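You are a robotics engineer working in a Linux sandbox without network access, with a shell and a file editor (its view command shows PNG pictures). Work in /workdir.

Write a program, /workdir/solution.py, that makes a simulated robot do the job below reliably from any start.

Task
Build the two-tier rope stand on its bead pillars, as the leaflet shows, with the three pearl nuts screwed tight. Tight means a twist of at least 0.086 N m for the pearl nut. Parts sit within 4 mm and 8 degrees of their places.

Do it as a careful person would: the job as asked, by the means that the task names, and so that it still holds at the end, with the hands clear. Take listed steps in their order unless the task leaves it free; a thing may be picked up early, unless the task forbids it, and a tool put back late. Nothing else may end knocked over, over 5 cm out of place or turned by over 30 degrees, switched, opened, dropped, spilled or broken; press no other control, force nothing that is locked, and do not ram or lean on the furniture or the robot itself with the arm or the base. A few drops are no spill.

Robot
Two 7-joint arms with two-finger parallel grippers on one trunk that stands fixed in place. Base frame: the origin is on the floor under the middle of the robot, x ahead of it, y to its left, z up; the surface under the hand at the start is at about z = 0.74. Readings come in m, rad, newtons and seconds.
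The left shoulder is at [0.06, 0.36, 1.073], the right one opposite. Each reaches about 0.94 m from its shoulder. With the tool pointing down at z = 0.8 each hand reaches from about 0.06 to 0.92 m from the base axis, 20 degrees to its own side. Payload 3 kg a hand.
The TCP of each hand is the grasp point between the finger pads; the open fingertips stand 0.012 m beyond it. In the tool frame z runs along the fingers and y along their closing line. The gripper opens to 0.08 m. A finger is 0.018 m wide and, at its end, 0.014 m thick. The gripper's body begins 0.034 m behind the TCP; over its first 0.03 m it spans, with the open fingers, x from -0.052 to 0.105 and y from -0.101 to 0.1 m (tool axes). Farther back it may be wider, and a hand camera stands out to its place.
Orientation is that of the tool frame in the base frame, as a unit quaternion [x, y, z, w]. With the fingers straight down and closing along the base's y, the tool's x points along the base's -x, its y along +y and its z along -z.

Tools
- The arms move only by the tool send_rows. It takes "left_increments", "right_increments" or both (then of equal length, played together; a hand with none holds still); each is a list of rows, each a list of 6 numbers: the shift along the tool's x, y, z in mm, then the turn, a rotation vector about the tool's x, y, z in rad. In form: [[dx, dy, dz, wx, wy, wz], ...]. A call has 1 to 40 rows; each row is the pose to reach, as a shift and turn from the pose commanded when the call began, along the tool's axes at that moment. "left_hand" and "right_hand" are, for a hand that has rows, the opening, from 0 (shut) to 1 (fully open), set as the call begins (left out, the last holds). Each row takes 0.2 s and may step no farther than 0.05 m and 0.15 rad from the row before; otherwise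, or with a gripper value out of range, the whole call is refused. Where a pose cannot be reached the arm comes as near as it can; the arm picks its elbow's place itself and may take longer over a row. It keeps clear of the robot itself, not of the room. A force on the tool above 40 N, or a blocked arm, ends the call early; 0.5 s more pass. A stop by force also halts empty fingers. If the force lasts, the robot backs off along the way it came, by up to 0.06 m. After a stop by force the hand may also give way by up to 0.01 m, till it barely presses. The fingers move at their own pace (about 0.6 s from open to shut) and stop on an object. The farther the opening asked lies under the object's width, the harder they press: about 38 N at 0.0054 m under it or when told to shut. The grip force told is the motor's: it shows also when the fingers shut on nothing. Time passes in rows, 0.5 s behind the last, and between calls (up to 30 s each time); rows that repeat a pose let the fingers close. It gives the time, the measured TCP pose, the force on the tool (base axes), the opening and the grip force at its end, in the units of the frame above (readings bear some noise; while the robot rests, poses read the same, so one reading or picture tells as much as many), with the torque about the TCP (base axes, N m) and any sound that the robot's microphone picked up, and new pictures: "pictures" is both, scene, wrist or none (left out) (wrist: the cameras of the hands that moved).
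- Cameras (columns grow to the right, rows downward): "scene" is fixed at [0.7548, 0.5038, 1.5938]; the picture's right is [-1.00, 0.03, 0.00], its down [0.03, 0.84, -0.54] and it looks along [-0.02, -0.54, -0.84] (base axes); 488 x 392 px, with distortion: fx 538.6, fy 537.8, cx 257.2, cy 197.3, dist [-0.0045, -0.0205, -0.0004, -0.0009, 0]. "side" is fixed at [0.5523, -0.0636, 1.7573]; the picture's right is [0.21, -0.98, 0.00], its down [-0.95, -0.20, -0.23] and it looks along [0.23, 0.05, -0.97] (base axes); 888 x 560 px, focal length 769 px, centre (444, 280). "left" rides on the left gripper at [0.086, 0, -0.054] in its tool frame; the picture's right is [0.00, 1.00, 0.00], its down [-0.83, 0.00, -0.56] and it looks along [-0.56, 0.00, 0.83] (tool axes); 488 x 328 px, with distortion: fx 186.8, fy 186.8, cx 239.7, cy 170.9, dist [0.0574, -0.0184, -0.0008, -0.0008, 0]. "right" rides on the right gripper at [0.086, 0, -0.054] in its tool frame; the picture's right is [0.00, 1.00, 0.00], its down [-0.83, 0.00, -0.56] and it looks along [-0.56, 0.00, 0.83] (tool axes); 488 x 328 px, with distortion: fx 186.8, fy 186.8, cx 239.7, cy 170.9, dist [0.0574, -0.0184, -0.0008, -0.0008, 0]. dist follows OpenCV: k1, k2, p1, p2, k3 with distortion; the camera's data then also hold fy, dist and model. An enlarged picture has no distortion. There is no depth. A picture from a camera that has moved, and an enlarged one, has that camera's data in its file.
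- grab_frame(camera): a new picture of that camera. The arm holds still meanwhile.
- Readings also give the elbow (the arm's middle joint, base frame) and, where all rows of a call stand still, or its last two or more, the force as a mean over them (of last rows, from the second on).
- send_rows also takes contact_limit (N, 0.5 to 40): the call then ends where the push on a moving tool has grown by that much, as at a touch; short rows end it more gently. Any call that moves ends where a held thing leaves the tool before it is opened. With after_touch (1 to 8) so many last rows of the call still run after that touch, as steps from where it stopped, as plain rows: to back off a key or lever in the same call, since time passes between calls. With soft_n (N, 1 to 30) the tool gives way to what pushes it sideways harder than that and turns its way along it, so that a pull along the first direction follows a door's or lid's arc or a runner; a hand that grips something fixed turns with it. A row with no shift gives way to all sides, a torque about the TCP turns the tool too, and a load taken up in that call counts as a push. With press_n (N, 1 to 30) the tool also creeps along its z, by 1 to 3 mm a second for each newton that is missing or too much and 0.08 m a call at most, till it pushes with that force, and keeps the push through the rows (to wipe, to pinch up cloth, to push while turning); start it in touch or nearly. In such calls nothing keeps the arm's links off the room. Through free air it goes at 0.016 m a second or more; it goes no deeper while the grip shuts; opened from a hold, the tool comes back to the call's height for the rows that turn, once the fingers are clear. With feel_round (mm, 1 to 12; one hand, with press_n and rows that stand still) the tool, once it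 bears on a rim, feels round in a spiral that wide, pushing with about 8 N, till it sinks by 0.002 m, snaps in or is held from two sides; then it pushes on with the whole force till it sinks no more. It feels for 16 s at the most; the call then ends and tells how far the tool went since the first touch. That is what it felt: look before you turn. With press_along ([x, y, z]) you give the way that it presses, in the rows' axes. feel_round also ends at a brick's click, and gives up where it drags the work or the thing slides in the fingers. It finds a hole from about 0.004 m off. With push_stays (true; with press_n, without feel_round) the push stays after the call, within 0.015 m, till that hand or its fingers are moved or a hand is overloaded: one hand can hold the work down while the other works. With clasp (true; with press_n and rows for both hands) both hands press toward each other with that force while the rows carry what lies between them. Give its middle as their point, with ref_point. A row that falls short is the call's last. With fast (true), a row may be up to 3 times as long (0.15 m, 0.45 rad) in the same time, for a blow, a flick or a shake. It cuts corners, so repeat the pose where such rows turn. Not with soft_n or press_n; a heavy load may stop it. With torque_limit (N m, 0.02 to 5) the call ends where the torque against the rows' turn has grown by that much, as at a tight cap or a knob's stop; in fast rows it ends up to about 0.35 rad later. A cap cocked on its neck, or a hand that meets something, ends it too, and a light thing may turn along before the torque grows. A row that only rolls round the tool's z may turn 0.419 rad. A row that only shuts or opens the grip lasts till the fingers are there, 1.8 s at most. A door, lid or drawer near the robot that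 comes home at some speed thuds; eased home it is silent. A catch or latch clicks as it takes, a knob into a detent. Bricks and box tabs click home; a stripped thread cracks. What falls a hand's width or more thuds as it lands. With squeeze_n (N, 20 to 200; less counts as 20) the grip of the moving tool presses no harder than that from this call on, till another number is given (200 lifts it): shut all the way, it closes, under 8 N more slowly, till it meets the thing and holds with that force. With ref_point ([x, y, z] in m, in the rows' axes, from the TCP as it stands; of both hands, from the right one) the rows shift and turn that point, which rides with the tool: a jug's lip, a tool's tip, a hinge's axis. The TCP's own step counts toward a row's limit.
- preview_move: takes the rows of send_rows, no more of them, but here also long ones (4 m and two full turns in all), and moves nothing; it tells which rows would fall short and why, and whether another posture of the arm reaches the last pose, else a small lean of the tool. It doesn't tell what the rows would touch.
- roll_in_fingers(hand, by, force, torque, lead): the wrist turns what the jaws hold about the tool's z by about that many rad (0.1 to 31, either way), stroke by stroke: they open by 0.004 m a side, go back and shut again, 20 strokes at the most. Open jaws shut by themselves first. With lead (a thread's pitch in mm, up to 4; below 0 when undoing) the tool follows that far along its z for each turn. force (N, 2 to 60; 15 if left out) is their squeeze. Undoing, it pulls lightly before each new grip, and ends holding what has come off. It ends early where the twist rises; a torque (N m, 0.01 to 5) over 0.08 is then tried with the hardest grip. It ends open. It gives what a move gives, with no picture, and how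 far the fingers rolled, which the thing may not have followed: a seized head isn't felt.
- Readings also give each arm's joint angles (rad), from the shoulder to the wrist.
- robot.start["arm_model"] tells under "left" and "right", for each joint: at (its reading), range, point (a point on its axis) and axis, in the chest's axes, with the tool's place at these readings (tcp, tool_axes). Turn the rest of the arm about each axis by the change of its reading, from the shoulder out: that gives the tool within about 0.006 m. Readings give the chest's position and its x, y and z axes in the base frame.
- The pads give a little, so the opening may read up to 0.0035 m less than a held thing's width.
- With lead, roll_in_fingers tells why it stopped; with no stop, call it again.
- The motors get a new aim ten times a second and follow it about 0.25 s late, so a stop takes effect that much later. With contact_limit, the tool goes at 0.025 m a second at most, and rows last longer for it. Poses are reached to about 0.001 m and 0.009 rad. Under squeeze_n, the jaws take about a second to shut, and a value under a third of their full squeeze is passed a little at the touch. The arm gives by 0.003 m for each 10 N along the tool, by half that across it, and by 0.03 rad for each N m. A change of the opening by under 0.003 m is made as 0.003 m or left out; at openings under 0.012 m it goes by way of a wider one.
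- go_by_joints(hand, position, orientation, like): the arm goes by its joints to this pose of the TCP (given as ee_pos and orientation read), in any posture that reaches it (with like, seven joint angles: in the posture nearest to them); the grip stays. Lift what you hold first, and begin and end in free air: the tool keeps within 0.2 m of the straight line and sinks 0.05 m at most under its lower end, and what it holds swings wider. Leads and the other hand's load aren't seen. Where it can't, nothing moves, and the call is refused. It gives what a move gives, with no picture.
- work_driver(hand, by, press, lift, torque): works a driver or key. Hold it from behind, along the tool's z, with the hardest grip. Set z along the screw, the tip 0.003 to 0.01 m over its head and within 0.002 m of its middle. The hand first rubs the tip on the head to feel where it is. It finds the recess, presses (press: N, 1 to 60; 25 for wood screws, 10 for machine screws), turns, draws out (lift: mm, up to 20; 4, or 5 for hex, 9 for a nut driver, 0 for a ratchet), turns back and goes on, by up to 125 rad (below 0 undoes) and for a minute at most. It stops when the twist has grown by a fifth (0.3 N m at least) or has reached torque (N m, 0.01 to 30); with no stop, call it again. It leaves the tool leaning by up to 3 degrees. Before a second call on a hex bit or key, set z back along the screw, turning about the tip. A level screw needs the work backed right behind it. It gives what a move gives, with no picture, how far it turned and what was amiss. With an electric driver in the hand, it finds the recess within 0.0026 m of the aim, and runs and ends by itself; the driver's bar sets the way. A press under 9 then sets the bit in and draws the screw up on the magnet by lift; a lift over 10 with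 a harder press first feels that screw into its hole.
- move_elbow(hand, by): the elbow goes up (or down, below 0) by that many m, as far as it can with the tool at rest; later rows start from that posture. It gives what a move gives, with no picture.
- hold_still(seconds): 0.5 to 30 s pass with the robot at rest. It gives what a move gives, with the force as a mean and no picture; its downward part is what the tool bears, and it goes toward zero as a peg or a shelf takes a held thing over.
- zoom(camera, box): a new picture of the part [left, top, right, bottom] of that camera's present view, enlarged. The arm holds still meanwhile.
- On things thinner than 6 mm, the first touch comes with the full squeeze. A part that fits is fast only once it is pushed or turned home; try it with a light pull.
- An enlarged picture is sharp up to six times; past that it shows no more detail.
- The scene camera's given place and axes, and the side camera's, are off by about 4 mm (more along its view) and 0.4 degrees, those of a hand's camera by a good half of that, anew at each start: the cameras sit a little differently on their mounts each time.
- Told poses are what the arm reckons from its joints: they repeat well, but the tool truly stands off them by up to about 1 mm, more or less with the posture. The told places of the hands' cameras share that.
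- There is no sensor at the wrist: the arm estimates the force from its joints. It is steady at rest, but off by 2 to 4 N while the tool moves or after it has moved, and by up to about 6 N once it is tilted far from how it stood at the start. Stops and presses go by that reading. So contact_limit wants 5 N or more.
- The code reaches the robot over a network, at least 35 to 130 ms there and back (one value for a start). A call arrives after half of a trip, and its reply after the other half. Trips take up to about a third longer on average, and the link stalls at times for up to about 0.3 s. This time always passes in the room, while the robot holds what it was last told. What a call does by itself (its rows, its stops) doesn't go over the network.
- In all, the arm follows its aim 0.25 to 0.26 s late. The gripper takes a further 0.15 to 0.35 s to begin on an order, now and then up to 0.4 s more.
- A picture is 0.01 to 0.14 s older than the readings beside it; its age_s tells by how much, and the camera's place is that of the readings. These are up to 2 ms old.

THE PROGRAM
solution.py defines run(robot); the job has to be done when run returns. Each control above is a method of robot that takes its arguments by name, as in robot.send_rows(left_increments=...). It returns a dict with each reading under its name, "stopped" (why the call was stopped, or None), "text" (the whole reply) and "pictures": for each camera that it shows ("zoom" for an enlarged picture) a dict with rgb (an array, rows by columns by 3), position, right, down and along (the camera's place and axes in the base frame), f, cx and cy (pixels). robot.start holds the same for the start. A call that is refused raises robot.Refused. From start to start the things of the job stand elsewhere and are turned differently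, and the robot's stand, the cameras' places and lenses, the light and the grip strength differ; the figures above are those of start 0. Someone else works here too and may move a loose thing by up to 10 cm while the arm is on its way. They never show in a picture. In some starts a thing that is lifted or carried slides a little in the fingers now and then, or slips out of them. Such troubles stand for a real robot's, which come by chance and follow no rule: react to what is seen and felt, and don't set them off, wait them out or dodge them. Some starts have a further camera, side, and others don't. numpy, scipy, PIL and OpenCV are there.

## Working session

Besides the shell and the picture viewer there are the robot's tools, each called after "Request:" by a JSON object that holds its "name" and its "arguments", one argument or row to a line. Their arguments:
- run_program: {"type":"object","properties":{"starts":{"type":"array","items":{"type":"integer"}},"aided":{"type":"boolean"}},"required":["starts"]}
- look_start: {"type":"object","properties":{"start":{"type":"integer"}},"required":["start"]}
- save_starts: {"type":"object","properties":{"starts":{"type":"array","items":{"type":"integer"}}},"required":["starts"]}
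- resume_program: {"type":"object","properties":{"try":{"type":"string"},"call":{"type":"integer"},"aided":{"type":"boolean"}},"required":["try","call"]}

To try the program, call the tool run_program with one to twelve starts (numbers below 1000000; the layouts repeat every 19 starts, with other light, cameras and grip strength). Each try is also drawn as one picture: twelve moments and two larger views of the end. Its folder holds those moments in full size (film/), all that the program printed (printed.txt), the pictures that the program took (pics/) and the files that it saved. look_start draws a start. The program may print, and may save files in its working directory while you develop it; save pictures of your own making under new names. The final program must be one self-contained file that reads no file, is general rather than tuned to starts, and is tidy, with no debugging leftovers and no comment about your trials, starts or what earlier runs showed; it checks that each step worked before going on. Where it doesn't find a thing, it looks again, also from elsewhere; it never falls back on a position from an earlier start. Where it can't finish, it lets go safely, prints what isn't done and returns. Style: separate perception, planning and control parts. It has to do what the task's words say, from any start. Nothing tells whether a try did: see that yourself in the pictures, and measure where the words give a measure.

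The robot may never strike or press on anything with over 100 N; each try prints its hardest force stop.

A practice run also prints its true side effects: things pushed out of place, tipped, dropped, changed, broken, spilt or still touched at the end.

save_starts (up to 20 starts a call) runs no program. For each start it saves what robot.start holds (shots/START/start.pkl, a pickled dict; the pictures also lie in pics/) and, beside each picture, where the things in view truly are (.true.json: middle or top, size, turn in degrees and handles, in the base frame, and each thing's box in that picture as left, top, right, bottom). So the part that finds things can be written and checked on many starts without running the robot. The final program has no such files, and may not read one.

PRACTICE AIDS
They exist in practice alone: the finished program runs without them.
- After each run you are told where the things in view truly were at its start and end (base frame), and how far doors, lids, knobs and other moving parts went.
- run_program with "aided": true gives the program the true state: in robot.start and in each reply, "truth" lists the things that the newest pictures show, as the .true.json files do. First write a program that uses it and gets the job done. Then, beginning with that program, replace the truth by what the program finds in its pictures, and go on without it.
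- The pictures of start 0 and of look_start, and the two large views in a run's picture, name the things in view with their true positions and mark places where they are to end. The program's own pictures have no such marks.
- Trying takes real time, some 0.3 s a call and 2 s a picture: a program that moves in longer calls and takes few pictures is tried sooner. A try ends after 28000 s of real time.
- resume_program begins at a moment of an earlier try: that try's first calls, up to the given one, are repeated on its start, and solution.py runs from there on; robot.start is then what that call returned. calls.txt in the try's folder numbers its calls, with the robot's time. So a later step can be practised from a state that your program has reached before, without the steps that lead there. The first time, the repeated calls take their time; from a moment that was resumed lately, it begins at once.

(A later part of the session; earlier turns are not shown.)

```bash
cd /workdir && ls && wc -l src/*.py && cat src/a_head.py src/b1_view.py
```

```text
build.sh
dev
old
pics
runs
shots
solution.py
src
start0
view
  255 src/a_head.py
  200 src/b1_view.py
  109 src/b2_shapes.py
  167 src/b3_find.py
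  200 src/b4_eye.py
  345 src/c_plan.py
  116 src/d_hand.py
  431 src/e_job.py
 1823 total
"""Builds the two-tier rope stand: three pillars of beads, the small tray, three pearl nuts.

The file has four parts: what is known of the parts and the hand, perception,
planning, and control (the hands, then the steps of the job).
Lengths are in metres, angles in radians, places in the base frame.
"""
from collections import Counter
from dataclasses import dataclass, field
from functools import cached_property, partial, reduce
from itertools import combinations_with_replacement, product

import cv2
import numpy as np
from scipy.spatial.distance import cdist
from scipy.spatial.transform import Rotation

# ======================================================================================
# The parts and the hand
# ======================================================================================

NAMES = {"large": "large tray", "small": "small tray", "blue": "blue bead", "pearl": "pearl bead", "nut": "nut"}
LAYERS = ("blue", "pearl", "blue")  # the leaflet's order of beads, from below

BEAD_RADIUS, BEAD_HEIGHT, BEAD_FACE = 0.0154, 0.026, 0.0096
BALL_RADIUS, BALL_HEIGHT, COLLAR_RADIUS, COLLAR_HEIGHT = 0.013, 0.023, 0.012, 0.015
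ROD_RADIUS, ROD_TOP, ROD_CIRCLE, STUD_LENGTH = 0.00295, 0.1035, 0.044, 0.009
ROPE_RADIUS = 0.0028
THREAD_PITCH, THREAD_TRAVEL = 0.001, 0.006
TIGHT = 0.086  # N m

# Of the trays: the blue rope's centre line, and the top of the floor.
RIM_RADIUS = {"large": 0.089, "small": 0.075}
RIM_HEIGHT = {"large": 0.0346, "small": 0.0198}
FLOOR = {"large": 0.010, "small": 0.006}
PILLAR_TOP = FLOOR["large"] + len(LAYERS) * BEAD_HEIGHT

# The height of each thing's place over the ground, when it stands and when it lies on its side.
STANDING = {"blue": BEAD_HEIGHT / 2, "pearl": BEAD_HEIGHT / 2, "nut": BALL_HEIGHT, "large": 0.0, "small": 0.0}
LYING = {"blue": BEAD_RADIUS, "pearl": BEAD_RADIUS, "nut": BALL_RADIUS}

TABLE_HEIGHT = 0.74
FULL_OPENING = 0.08
FINGERTIP = 0.012  # how far the fingers reach beyond the TCP
UP = np.array([0.0, 0.0, 1.0])
THIRD = 2 * np.pi / 3


class Setback(Exception):
    """A step did not work out; it may be tried again after a new look."""


def unit(v):
    return v / np.linalg.norm(v, axis=-1, keepdims=True)


def heading(angle):
    """Level unit vectors at these angles."""
    angle = np.asarray(angle, float)
    return np.stack([np.cos(angle), np.sin(angle), np.zeros_like(angle)], -1)


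def circle(count):
    return heading(np.linspace(0, 2 * np.pi, count, endpoint=False))


def wrap(angle, period=2 * np.pi):
    return (angle + period / 2) % period - period / 2


def rotation(vector):
    return Rotation.from_rotvec(vector).as_matrix()


def apart(a, b):
    """The level distance between places."""
    return np.linalg.norm(np.asarray(a)[..., :2] - np.asarray(b)[..., :2], axis=-1)


def balls(places, radius):
    """Rows of x, y, z, radius."""
    places = np.reshape(places, (-1, 3))
    return np.c_[places, np.full(len(places), radius)]


def balls_of(things):
    return np.concatenate([np.zeros((0, 4))] + [thing.balls for thing in things])


@dataclass(eq=False, frozen=True)
class Thing:
    """A rigid thing. The place is the middle of a bead or of a nut's pearl, or of a tray's underside."""
    kind: str
    place: np.ndarray
    turn: np.ndarray = field(default_factory=lambda: np.eye(3))

    @property
    def is_tray(self):
        return self.kind in RIM_RADIUS

    @property
    def axis(self):
        return self.turn[:, 2]

    @property
    def tilt(self):
        return np.arccos(np.clip(self.axis[2], -1, 1))

    @property
    def stands(self):
        return self.tilt < 0.05

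    @property
    def yaw(self):
        return np.arctan2(self.turn[1, 0], self.turn[0, 0])

    @property
    def ground(self):
        """The height of what a bead or nut rests on."""
        return self.place[2] - (STANDING if self.stands else LYING)[self.kind]

    @cached_property
    def balls(self):
        """Balls that stand for its body."""
        if self.kind == "nut":
            return np.r_[balls(self.place, BALL_RADIUS), balls(self.at(-0.013 * UP), 0.0135)]
        if not self.is_tray:
            return balls(self.place, BEAD_RADIUS + 0.0005)
        radius = RIM_RADIUS[self.kind]
        wall = [radius * circle(90) + height * UP for height in np.arange(RIM_HEIGHT[self.kind], 0.002, -0.0056)]
        floor = np.mgrid[-6:7, -6:7, 0:1].reshape(3, -1).T * 0.014
        floor = floor[np.linalg.norm(floor, axis=1) < radius] + (FLOOR[self.kind] - 0.004) * UP
        return balls(self.at(np.concatenate(wall + [floor])), ROPE_RADIUS + 0.0003)

    def at(self, local):
        return self.place + np.asarray(local) @ self.turn.T

    def sites(self, height):
        """A tray's three rods or holes, at this height over its underside."""
        return self.at(ROD_CIRCLE * circle(3) + height * UP)

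    def moved(self, shift, spin=(0.0, 0.0, 0.0)):
        return Thing(self.kind, self.place + shift, rotation(spin) @ self.turn)

    def flipped(self):
        return self.moved(0.0, np.pi * self.turn[:, 0])

    def within(self, frame):
        """The same thing in the axes of another."""
        return Thing(self.kind, (self.place - frame.place) @ frame.turn, frame.turn.T @ self.turn)

    def on(self, frame):
        """Undoes `within`."""
        return Thing(self.kind, frame.at(self.place), frame.turn @ self.turn)


@dataclass
class World:
    """What is believed to be where."""
    board: float = TABLE_HEIGHT
    stand: Thing = None  # the large tray with its rods
    stand_lost: bool = True
    loose: list = field(default_factory=list)
    held: dict = field(default_factory=dict)  # by hand, in its tool frame
    first_places: list = field(default_factory=list)
    beads_on: list = field(default_factory=lambda: [0, 0, 0])
    top_on: bool = False
    nut_turn: dict = field(default_factory=dict)  # by rod: how far its nut has been turned
    snug: set = field(default_factory=set)
    tight: dict = field(default_factory=dict)  # by rod: the twist that its nut took

    def bead_seat(self, rod, layer):
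        return Thing(LAYERS[layer], self.stand.sites(FLOOR["large"] + (layer + 0.5) * BEAD_HEIGHT)[rod])

    def top_seat(self):
        return Thing("small", self.stand.at(PILLAR_TOP * UP), self.stand.turn)

    def nut_seat(self, rod):
        """Where the nut is, or will be at first, on its way down the thread."""
        left = max(THREAD_TRAVEL - self.nut_turn.get(rod, 0.0) / (2 * np.pi) * THREAD_PITCH, 0.0)
        return Thing("nut", self.stand.sites(PILLAR_TOP + FLOOR["small"] + left + BALL_HEIGHT)[rod])

    def open_seats(self):
        """By rod, the seats that the leaflet fills next."""
        layer = min(self.beads_on)
        if layer < len(LAYERS):
            return {rod: self.bead_seat(rod, layer) for rod in range(3) if self.beads_on[rod] == layer}
        if not self.top_on:
            return {0: self.top_seat()}
        return {rod: self.nut_seat(rod) for rod in range(3) if rod not in self.nut_turn}

    def fill(self, rod):
        """Notes that the open seat of this rod has its part."""
        kind = self.open_seats()[rod].kind
        if kind == "small":
            self.top_on = True
        elif kind == "nut":
            self.nut_turn[rod] = 0.0
        else:
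            self.beads_on[rod] += 1

    def fitted(self):
        """All that is on the rods."""
        beads = [self.bead_seat(rod, layer) for rod in range(3) for layer in range(self.beads_on[rod])]
        return beads + ([self.top_seat()] if self.top_on else []) + [self.nut_seat(rod) for rod in self.nut_turn]

    def missing(self):
        """The kinds of which fewer are accounted for than the job takes."""
        known = Counter(thing.kind for thing in self.loose + self.fitted() + list(self.held.values()))
        return set(Counter(3 * LAYERS + ("small",) + 3 * ("nut",)) - known) | ({"large"} if self.stand_lost else set())

    def floors(self):
        """What a bead or nut may rest on besides the board, each as its middle and its radius, the uppermost last."""
        beside_board = [(np.r_[part.place[:2], TABLE_HEIGHT], 0.05) for part in self.loose
                        if not part.is_tray and part.ground < (self.board + TABLE_HEIGHT) / 2]
        trays = [thing for thing in [self.stand] + self.loose if thing and thing.is_tray and thing.stands]
        trays += [self.top_seat()] if self.top_on else []
        return beside_board + [(tray.at(FLOOR[tray.kind] * UP), RIM_RADIUS[tray.kind]) for tray in trays]

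    def level_under(self, places):
        level = np.full(np.shape(places)[:-1], self.board)
        for middle, radius in self.floors():
            level = np.where(apart(places, middle) < radius, middle[2], level)
        return level

    def obstacles(self, without=()):
        """All that is on the board, as balls, less these loose things."""
        found = [balls_of(thing for thing in self.loose if thing not in without), balls_of(self.fitted())]
        if self.stand:
            heights = np.arange(ROD_TOP - ROD_RADIUS, FLOOR["large"], -0.006)
            found += [self.stand.balls, balls([self.stand.sites(height) for height in heights], ROD_RADIUS)]
        return np.concatenate(found)


def tool_in(readings, side):
    turn = Rotation.from_quat(readings[side + "_orientation"]).as_matrix()
    return Thing("tool", np.array(readings[side + "_ee_pos"], float), turn)


def finger_boxes(opening):
    """The fingers as boxes in the tool frame, each as its low and its high corner."""
    boxes = []
    for thick, z_low, z_high in ((0.0145, -0.006, FINGERTIP), (0.021, -0.018, -0.006), (0.027, -0.034, -0.018)):
        boxes.append([(-0.01, opening / 2, z_low), (0.01, opening / 2 + thick, z_high)])
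        boxes.append([(-0.01, -opening / 2 - thick, z_low), (0.01, -opening / 2, z_high)])
    return np.array(boxes)


BODY_BOXES = np.array([
    [(-0.026, -0.104, -0.110), (0.026, 0.104, -0.034)],  # palm
    [(-0.053, -0.018, -0.100), (-0.026, 0.018, -0.048)],  # block on its back
    [(0.072, -0.015, -0.085), (0.110, 0.015, -0.046)],  # camera
    [(0.026, -0.007, -0.110), (0.072, 0.007, -0.065)],  # its stalk
    [(-0.075, -0.090, -0.250), (0.075, 0.090, -0.110)],  # wrist
])


# ======================================================================================
# Perception: pictures, and fitting outlines to their edges
# ======================================================================================

def sample(image, pixels):
    """The image between its pixels; `pixels` is rows x columns x 2."""
    return cv2.remap(image, pixels.astype(np.float32), None, cv2.INTER_LINEAR, borderMode=cv2.BORDER_REPLICATE)


def gradient(image):
    return (cv2.Sobel(image, -1, 1, 0) + 1j * cv2.Sobel(image, -1, 0, 1)) / 8


def crests(strength, angle):
    """Where an edge is stronger than to either side of it."""
    here = np.dstack(np.meshgrid(np.arange(strength.shape[1]), np.arange(strength.shape[0])))
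    across = np.dstack([np.cos(angle), np.sin(angle)])
    return (strength >= sample(strength, here + across)) & (strength >= sample(strength, here - across))


class View:
    """One picture of a hand's camera, free of distortion, with the tool as it stood."""

    def __init__(self, picture, camera, tool, opening):
        self.camera, self.tool, self.opening = camera, tool, opening
        self.focal = np.array([picture["f"], picture.get("fy", picture["f"])])
        self.centre = np.array([picture["cx"], picture["cy"]])
        self.rgb = np.asarray(picture["rgb"], np.float32)
        self.size = np.array(self.rgb.shape[1::-1])
        self.usable = np.ones(self.rgb.shape[:2], np.uint8)
        if picture.get("dist") is not None:
            matrix = np.r_[np.c_[np.diag(self.focal), self.centre], [UP]]
            source = cv2.initUndistortRectifyMap(
                matrix, np.asarray(picture["dist"], float), None, matrix, tuple(self.size.tolist()), cv2.CV_32FC2)[0]
            self.rgb = sample(self.rgb, source)
            self.usable &= ((source > 0) & (source < self.size - 1)).all(2)
        self.usable[:3] = self.usable[-3:] = self.usable[:, :3] = self.usable[:, -3:] = 0
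        self.free = self.usable.copy()  # less the fingers
        for box in finger_boxes(opening):
            corners = self.project(tool.at(np.array(np.meshgrid(*box.T)).reshape(3, -1).T))
            cv2.fillConvexPoly(self.free, cv2.convexHull(corners.astype(np.int32)), 0)
        self._blurred = {}

    def project(self, points):
        local = (points - self.camera.place) @ self.camera.turn
        return self.centre + self.focal * local[..., :2] / np.maximum(local[..., 2:], 0.005)

    def on_level(self, pixels, level):
        """Where the rays through these pixels meet a level; far off if they don't."""
        rays = np.c_[(pixels - self.centre) / self.focal, np.ones(len(pixels))] @ self.camera.turn.T
        return self.camera.place + rays * (level - self.camera.place[2]) / np.minimum(rays[:, 2:], -1e-3)

    def off_ray(self, place, points):
        """How far these points lie from the line of sight through a place."""
        return np.linalg.norm(np.cross(points - place, unit(place - self.camera.place)), axis=-1)

    def look_up(self, image, pixels):
        """The nearest pixels' values; the border stands for all beyond it."""
        index = np.clip(np.rint(pixels).astype(int), 0, self.size - 1)
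        return image[index[..., 1], index[..., 0]]

    def sees(self, points, blockers=()):
        """Whether points are in the picture and behind neither the fingers nor these balls."""
        seen = self.look_up(self.free, self.project(points)) > 0
        blockers = np.reshape(blockers, (-1, 4))
        sight, to_ball = points - self.camera.place, blockers[:, :3] - self.camera.place
        length, ahead = np.linalg.norm(sight, axis=1, keepdims=True), unit(sight) @ to_ball.T
        nearest = np.clip(ahead, 0, length)
        return seen & ((to_ball ** 2).sum(1) - nearest * (2 * ahead - nearest) > blockers[:, 3] ** 2).all(1)

    @cached_property
    def tone(self):
        """Logarithmic colour, in which a shadow changes neither contrast nor hue."""
        return np.log(cv2.GaussianBlur(self.rgb, (0, 0), 1.0) + 12)

    @cached_property
    def hue(self):
        return self.tone - self.tone.mean(2, keepdims=True)

    @cached_property
    def blueness(self):
        return self.tone[..., 2] - self.tone[..., 0]

    @cached_property
    def edges(self):
        """Thin edges as complex numbers up to 1: of any colour (angles doubled), and around blue."""
        doubled = (gradient(self.tone) ** 2).sum(2)
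        strength = np.sqrt(np.abs(doubled)).astype(np.float32)
        faint = max(2.5 * np.percentile(strength, 30), 0.012)
        any_colour = crests(strength, np.angle(doubled) / 2) * doubled / (strength ** 2 + faint ** 2)
        outward = -gradient(cv2.GaussianBlur(self.blueness, (0, 0), 0.8))
        strength = np.abs(outward).astype(np.float32)
        around_blue = crests(strength, np.angle(outward)) * outward * strength / (strength ** 2 + 0.04 ** 2)
        return np.dstack([any_colour, around_blue]).astype(np.complex64)

    def soft_edges(self, blur):
        """The edges, widened to about so many pixels."""
        blur = 2 ** (np.round(2 * np.log2(np.clip(blur, 1, 16))) / 2)
        if blur not in self._blurred:
            soft = cv2.GaussianBlur(self.edges.view(np.float32), (0, 0), blur) * np.float32(2.4 * blur)
            soft = soft.view(np.complex64)
            self._blurred[blur] = soft / np.maximum(np.abs(soft), 1) * self.usable[..., None]
        return self._blurred[blur]


@dataclass
class Outline:
    """Points of a thing where a view should show an edge, with the edge's outward direction there."""
    view: View
    points: np.ndarray
    normals: np.ndarray  # in the picture, as complex numbers
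    blue: np.ndarray  # where the inside is known to be the bluer side

    def __add__(self, other):
        return Outline(self.view, np.r_[self.points, other.points], np.r_[self.normals, other.normals],
                       np.r_[self.blue, other.blue])

    def only(self, kept):
        return Outline(self.view, self.points[kept], self.normals[kept], self.blue[kept])

    def visible(self, blockers=()):
        return self.only(self.view.sees(self.points, blockers))

    @cached_property
    def pixels(self):
        return self.view.project(self.points)

    def motion(self, pivot, freedom):
        """How the pixels move with each of the freedoms, given as rows of a shift and a spin."""
        moves = freedom[:, None, :3] + np.cross(freedom[:, None, 3:], self.points - pivot)
        return (self.view.project(self.points + 0.01 * moves) - self.pixels) / 0.01

    def match(self, pixels, blur):
        """How well each of these pixels lies on an edge of the right direction, up to 1."""
        found = self.view.look_up(self.view.soft_edges(blur), pixels)
        return np.where(self.blue, found[..., 1] / self.normals, found[..., 0] / self.normals ** 2).real

    def offsets(self, reach):
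        """How far outside each point the clearest near edge lies, in pixels, and how clear it is."""
        steps = np.arange(-reach - 2, reach + 2.1, 0.5)
        spots = self.normals[:, None, None] * (steps + 1j * np.arange(-2, 3)[:, None])
        spots = self.pixels[:, None, None] + np.stack([spots.real, spots.imag], -1)
        profile = sample(self.view.rgb, spots.reshape(len(spots), -1, 2)).reshape(*spots.shape[:3], 3).mean(1)
        slope = (profile[:, 4:] - profile[:, :-4]) / (profile.mean(1, keepdims=True) + 12)
        strength = np.linalg.norm(slope, axis=2) * ~(self.blue[:, None] & (slope[..., 2] > slope[..., 0]))
        before, here, after = strength[:, :-2], strength[:, 1:-1], strength[:, 2:]
        steps = steps[3:-3]
        merit = here * (here >= np.maximum(before, after)) * np.exp(-(steps / reach) ** 2)
        best = np.arange(len(merit)), merit.argmax(1)
        between = 0.25 * (after - before)[best] / np.maximum((2 * here - before - after)[best], 1e-6)
        return steps[best[1]] + np.clip(between, -0.25, 0.25), merit[best] ** 2 / (merit[best] ** 2 + 0.06 ** 2)


def freedoms(shift, spin=0.0, axes=np.eye(3)):
    """How far a thing may be off along and about these axes, as rows of a shift and a spin."""
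    spread = np.r_[np.broadcast_to(shift, 3), np.broadcast_to(spin, 3)]
    return (spread[:, None] * np.kron(np.eye(2), axes.T))[spread > 0]


def fit(guess, freedom, outlines_of):
    """Moves a thing within its freedoms till its outlines lie on edges. Gives it and the share that do."""
    random = np.random.default_rng(0)
    count = len(freedom)

    def state(change):
        thing = guess.moved(*np.split(change @ freedom, 2))
        outlines = [outline for outline in outlines_of(thing) if len(outline.points) >= 6]
        return thing, outlines, [outline.motion(thing.place, freedom) for outline in outlines]

    # A shrinking random search finds the right edges among all others.
    change, spread = np.zeros(count), np.eye(count)
    for _ in range(7):
        _, outlines, motions = state(change)
        if not outlines:
            return guess, 0.0
        trials = random.multivariate_normal(np.zeros(count), spread, 700)
        merit = -0.004 * ((change + trials) ** 2).sum(1)
        for outline, motion in zip(outlines, motions):
            moves = np.tensordot(trials, motion, 1)
            merit += outline.match(outline.pixels + moves, 0.3 * moves.std()).mean(1) / len(outlines)
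        best = trials[np.argsort(merit)[-14:]]
        change = change + best.mean(0)
        spread = np.atleast_2d(np.cov(best.T)) + 0.04 * spread

    # Weighted least squares then settles it between the pixels.
    for reach in (4, 3, 2, 2):
        _, outlines, motions = state(change)
        stiffness, pull = np.eye(count), -change
        for outline, motion in zip(outlines, motions):
            offset, clear = outline.offsets(reach)
            across = motion[..., 0] * outline.normals.real + motion[..., 1] * outline.normals.imag
            weight = 40 / len(offset) * clear / (1 + (2.5 * offset / reach) ** 2)
            stiffness += across * weight @ across.T
            pull += across * weight @ offset
        change = change + np.linalg.solve(stiffness, pull)
    thing, outlines, _ = state(change)
    shares = [max(outline.match(outline.pixels, 1.4).mean(), 0.01) for outline in outlines]
    return thing, np.exp(np.mean(np.log(shares))) if shares else 0.0
```

```bash
cd /workdir && cat src/b2_shapes.py src/b3_find.py
```

```text
# ======================================================================================
# Perception: what the parts look like
# ======================================================================================

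def lathe(profile):
    """Points on the round body with these (radius, height) rings."""
    return np.concatenate([radius * circle(72) + height * UP for radius, height in profile])


BEAD_SHAPE = lathe((np.sqrt(BEAD_RADIUS ** 2 * (1 - s ** 2) + BEAD_FACE ** 2 * s ** 2), s * BEAD_HEIGHT / 2)
                   for s in np.linspace(-1, 1, 15))
BALL_SHAPE = lathe((BALL_RADIUS * np.cos(a), BALL_RADIUS * np.sin(a)) for a in np.linspace(-1.5, 1.5, 25))
COLLAR_SHAPE = lathe([(COLLAR_RADIUS, -BALL_HEIGHT), (COLLAR_RADIUS, COLLAR_HEIGHT - BALL_HEIGHT)])
TOP_SHAPE = lathe((RIM_RADIUS["small"] + 0.005, height) for height in (-0.002, RIM_HEIGHT["small"] + 0.004))
TIP_RINGS = [(0.002, 0.0), (ROD_RADIUS, -0.0016)]
BEAD_HOLE_RINGS = [(0.0049, BEAD_HEIGHT / 2), (0.0037, BEAD_HEIGHT / 2 - 0.0012)]
TRAY_HOLE_RINGS = [(0.00505, 0.0), (0.0041, -0.0011)]

# Edges of one fingertip in the tool frame, y counted from the pad.
PAD_EDGES = 0.001 * np.array([
    [(8.46, 1.00, 9.52), (8.46, 13.00, 9.52)],
    [(8.46, 9.56, 7.42), (8.46, 9.58, -4.88)],
    [(8.46, 14.31, 7.42), (8.46, 14.42, -4.88)],
    [(7.46, 8.45, -5.73), (-8.54, 9.19, -5.03)],
    [(-9.54, 8.50, -5.45), (-9.54, 1.50, -5.35)],
])


def joined(outlines):
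    return reduce(Outline.__add__, outlines)


def contour(view, cloud, count):
    """The outline of the convex body around these points."""
    pixels = view.project(cloud)
    loop = cv2.convexHull(pixels.astype(np.float32), returnPoints=False)[:, 0]
    loop = np.r_[loop, loop[0]]
    sides = np.diff(pixels[loop] @ [1, 1j])
    run = np.r_[0, np.cumsum(np.abs(sides))]
    marks = (np.arange(count) + 0.5) / count * run[-1]
    points = np.stack([np.interp(marks, run, cloud[loop, k]) for k in range(3)], 1)
    along = sides[np.searchsorted(run, marks) - 1]
    return Outline(view, points, -1j * along / np.abs(along), np.zeros(count, bool))


def line_edge(view, points, tangents, blue=False):
    along = (view.project(points + 1e-4 * tangents) - view.project(points)) @ [1, 1j] + 1e-12
    return Outline(view, points, -1j * along / np.abs(along), np.full(len(points), blue))


def outside(outline, cloud):
    """The part of an outline that is not in front of or behind the convex body around these points."""
    hull = cv2.convexHull(outline.view.project(cloud).astype(np.float32))
    return outline.only([cv2.pointPolygonTest(hull, pixel, False) < 0 for pixel in outline.pixels.tolist()])


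def bead_outline(view, bead):
    """The bead's contour and, if one is turned to the camera, a face with its hole."""
    outline = contour(view, bead.at(BEAD_SHAPE), 72)
    facing = unit(view.camera.place - bead.place) @ bead.axis
    if abs(facing) > 0.35:
        for ring in [(BEAD_FACE, BEAD_HEIGHT / 2)] + BEAD_HOLE_RINGS:
            outline += contour(view, bead.at(np.sign(facing) * lathe([ring])), 16)
    return outline


def nut_outline(view, nut):
    ball, collar = nut.at(BALL_SHAPE), nut.at(COLLAR_SHAPE)
    return outside(contour(view, ball, 72), collar) + outside(contour(view, collar, 72), ball)


def part_outline(view, part):
    return nut_outline(view, part) if part.kind == "nut" else bead_outline(view, part)


def rim_outline(view, tray):
    """Both sides of the blue rope."""
    middle = tray.at(RIM_RADIUS[tray.kind] * circle(72) + RIM_HEIGHT[tray.kind] * UP)
    tangents = np.cross(tray.axis, unit(middle - middle.mean(0)))
    aside = ROPE_RADIUS * unit(np.cross(tangents, middle - view.camera.place))
    return line_edge(view, middle + aside, tangents, True) + line_edge(view, middle - aside, -tangents, True)


def rod_outline(view, stand, rod, bare):
    """The top of a rod, over this length."""
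    tip = stand.sites(ROD_TOP)[rod]
    stud = tip + lathe(TIP_RINGS + [(ROD_RADIUS, -STUD_LENGTH)])
    outline = contour(view, tip + lathe(TIP_RINGS[:1]), 10) + contour(view, stud, 24)
    if bare > STUD_LENGTH:
        shaft = tip + lathe([(ROD_RADIUS, -STUD_LENGTH), (ROD_RADIUS, -bare)])
        outline += outside(contour(view, shaft, 8 + int(bare / 0.002)), stud)
    return outline


def holes_outline(view, tray):
    return joined(contour(view, site + lathe([ring]) @ tray.turn.T, 16)
                  for site in tray.sites(FLOOR["small"]) for ring in TRAY_HOLE_RINGS)


def pads_outline(view, tool):
    outlines = []
    for side in (1, -1):
        for ends in PAD_EDGES:
            ends = tool.at((ends + [0, view.opening / 2, 0]) * [1, side, 1])
            outlines.append(line_edge(view, np.linspace(*ends, 12), unit(ends[1] - ends[0])))
    outline = joined(outlines)
    return outline.only(view.look_up(view.usable, outline.pixels) > 0)


# ======================================================================================
# Perception: finding and measuring the parts
# ======================================================================================

BLUE = 0.25  # log(blue / red) above which a colour counts as blue
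RING = circle(48)[:, :2]
SIGHT = 0.42  # beyond this distance a hand's camera shows too little of a bead


def locate_camera(views):
    """The camera's true place in the tool frame, from close views of both fingertips, and the fit's share."""
    tool = views[0].tool
    tool, share = fit(tool, freedoms(0.003, 0.004), lambda t: [pads_outline(view, t) for view in views])
    return views[0].camera.within(tool), share


def is_blue(view, place):
    inside = place + 0.008 * circle(12) @ view.camera.turn.T
    return np.median(view.look_up(view.blueness, view.project(inside))) > BLUE


def round_spots(view, world, blockers=()):
    """Places over the board or a tray where something of a bead's size and roundness shows, the clearest first."""
    pixels = np.mgrid[4:view.size[0] - 4:1.5, 4:view.size[1] - 4:1.5].reshape(2, -1).T
    places = []
    for level in {world.board} | {middle[2] for middle, _ in world.floors()}:
        over = view.on_level(pixels, level + BEAD_RADIUS)
        places.append(over[world.level_under(over) == level])
    places = np.concatenate(places)
    places = places[np.linalg.norm(places - view.camera.place, axis=1) < SIGHT]
    places = places[view.sees(places, blockers)]
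    sight = unit(places - view.camera.place)
    aside = unit(np.cross(sight, view.camera.turn[:, 1]))
    around = circle(20)[:, :2] @ np.stack([aside, np.cross(sight, aside)], 1)
    merit = np.zeros(len(places))
    for radius in (BEAD_RADIUS, BALL_RADIUS + 0.0005):
        ring = view.project(places[:, None] + radius * around)
        normals = 1j * (np.roll(ring, 1, 1) - np.roll(ring, -1, 1)) @ [1, 1j]
        normals /= np.abs(normals)
        found = view.look_up(view.soft_edges(1.4) * view.free[..., None], ring)
        for match in (found[..., 0] / normals ** 2, found[..., 1] / normals):
            merit = np.maximum(merit, match.real.mean(1))
    spots = []
    while merit.max(initial=0) > 0.42:
        best = merit.argmax()
        hues = [view.look_up(view.hue, view.project(places[best] + radius * around[best])) for radius in (0.007, 0.021)]
        if np.linalg.norm(np.subtract(*np.median(hues, 1))) > 0.04:  # a shadow has the hue of what is around it
            spots.append(places[best])
        merit[view.off_ray(places[best], places) < 0.02] = 0
    return spots


def best_fit(fits):
    """The first of these fits, unless a later and freer one is clearly better."""
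    return reduce(lambda best, other: other if other[1] > best[1] + 0.07 else best, fits)


def fit_part(view, guess, freedom, blockers=()):
    """Like `fit` for a bead or nut; the share counts less if little of it is in view."""
    part, share = fit(guess, freedom, lambda moved: [part_outline(view, moved).visible(blockers)])
    shown = len(part_outline(view, part).visible(blockers).points)
    return part, share * min(shown / 50, 1.0) * (is_blue(view, part.place) == (part.kind == "blue"))


def recognise(view, spot, blockers=()):
    """The bead or nut, standing or lying, that a close view shows near this spot, or None."""
    sight = unit(spot - view.camera.place)
    slide = np.r_[sight, 0, 0, 0] * 0.008
    kinds = ["blue"] if is_blue(view, spot) else ["pearl", "nut"]

    def best_of(guesses, spin):
        fits = [fit_part(view, guess, np.r_[freedoms(0.0025, spin, guess.turn), [slide]], blockers)
                for guess in guesses]
        return max(fits, key=lambda found: found[1])

    found = best_of([Thing(kind, spot + sight / sight[2] * (STANDING[kind] - BEAD_RADIUS)) for kind in kinds], 0.0)
    if found[1] < 0.75:
        lying = [Thing(kind, spot, rotation(np.pi / 2 * way)) for kind in kinds
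                 for way in circle(12)[:12 if kind == "nut" else 6]]
        found = best_fit([found, best_of(lying, (0.25, 0.25, 0.0))])
    part, share = found
    if part.kind != "nut" and part.axis[2] < 0:
        part = part.flipped()
    return part if share > 0.45 else None


def blue_rings(view, count=3):
    """The clearest ellipses of thin blue in a view, each as the matrix of its cone of rays."""
    random = np.random.default_rng(0)
    blue = (view.blueness > BLUE).astype(np.uint8) & view.free
    depth = cv2.distanceTransform(blue, cv2.DIST_L2, 5)
    ridge = np.argwhere((depth > 0) & (depth > cv2.dilate(depth, np.ones((5, 5))) - 0.5))[:, ::-1].astype(np.float32)
    for _ in range(count):
        if len(ridge) < 60:
            return
        best, best_merit = None, 0.3
        for _ in range(4000):
            near = ridge[np.linalg.norm(ridge - random.choice(ridge), axis=1) < random.uniform(80, 400)]
            middle, axes, angle = cv2.fitEllipse(near[random.integers(len(near), size=5)])
            if not (np.isfinite([*middle, *axes, angle]).all() and 30 < min(axes) <= max(axes) < 600):
                continue
            shape = rotation(np.radians(angle) * UP)[:2, :2] * axes / 2
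            on, within, beyond = view.look_up(blue, middle + np.multiply.outer([1, 0.8, 1.2], RING @ shape.T)).mean(1)
            if on - within - beyond > best_merit:
                best, best_merit = (np.array(middle), shape), on - within - beyond
        if best is None:
            return
        to_circle = np.linalg.solve(best[1], np.c_[np.diag(view.focal), view.centre - best[0]])
        yield to_circle.T @ to_circle - np.outer(UP, UP)
        ridge = ridge[np.abs(np.linalg.norm(np.linalg.solve(best[1], (ridge - best[0]).T), axis=0) - 1) > 0.12]


def trays_behind(view, cone, kind):
    """The two poses of a tray whose rim would give this cone of rays."""
    (low, mid, high), axes = np.linalg.eigh(cone)
    for sign in (1, -1):
        normal = unit(axes @ [np.sqrt(mid - low), 0, sign * np.sqrt(high - mid)])
        middle = np.linalg.solve(cone, normal)
        middle *= RIM_RADIUS[kind] * mid / np.sqrt(-low * high) / (normal @ middle)
        if middle[2] > 0:
            normal = -normal
        axis = view.camera.turn @ normal
        turn = Rotation.align_vectors([axis], [UP])[0].as_matrix()
        yield Thing(kind, view.camera.at(middle * np.sign(middle[2])) - RIM_HEIGHT[kind] * axis, turn)


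def fit_rim(view, guess, freedom, blockers=()):
    """Like `fit` for a tray's rim; the share is 0 unless a good part of it is in view."""
    tray, share = fit(guess, freedom, lambda moved: [rim_outline(view, moved).visible(blockers)])
    return tray, share * (len(rim_outline(view, tray).visible(blockers).points) >= 40)


def best_yaw(tray, outline_of):
    """The tray, turned about its axis to where its rods or holes fit best."""
    def merit(turned):
        outline = outline_of(turned)
        return outline.match(outline.pixels, 1.4).sum()
    return max((tray.moved(0.0, angle * tray.axis) for angle in np.arange(-THIRD / 2, THIRD / 2, 0.025)), key=merit)


def rods_outline(view, stand, world, blockers=()):
    """What shows of the rods, or of the nuts on them, if the stand is here."""
    outlines = []
    for rod in range(3):
        bare = STUD_LENGTH if world.top_on else ROD_TOP - FLOOR["large"] - world.beads_on[rod] * BEAD_HEIGHT
        if rod in world.nut_turn:
            outlines.append(nut_outline(view, world.nut_seat(rod).within(world.stand).on(stand)))
        else:
            outlines.append(rod_outline(view, stand, rod, bare))
    return joined(outlines).visible(blockers)


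def fit_stand(views, guess, freedom, world, blockers=()):
    """The stand from its rods and from the uppermost rim, which only the first view is to show."""
    def outlines_of(stand):
        upper = Thing("small", stand.at(PILLAR_TOP * UP)) if world.top_on else stand
        rim = rim_outline(views[0], upper).visible(blockers)
        return [rim] + [rods_outline(view, stand, world, blockers) for view in views]
    return fit(guess, freedom, outlines_of)


def fit_top(view, close, guess, freedom, blockers=()):
    """The small tray from its rim and, in the close view, its holes; two of them have to show."""
    tray, share = fit(guess, freedom, lambda moved: [
        rim_outline(view, moved).visible(blockers), holes_outline(close, moved).visible(blockers)])
    return tray, share * (close.sees(tray.sites(FLOOR["small"]), blockers).sum() >= 2)
```

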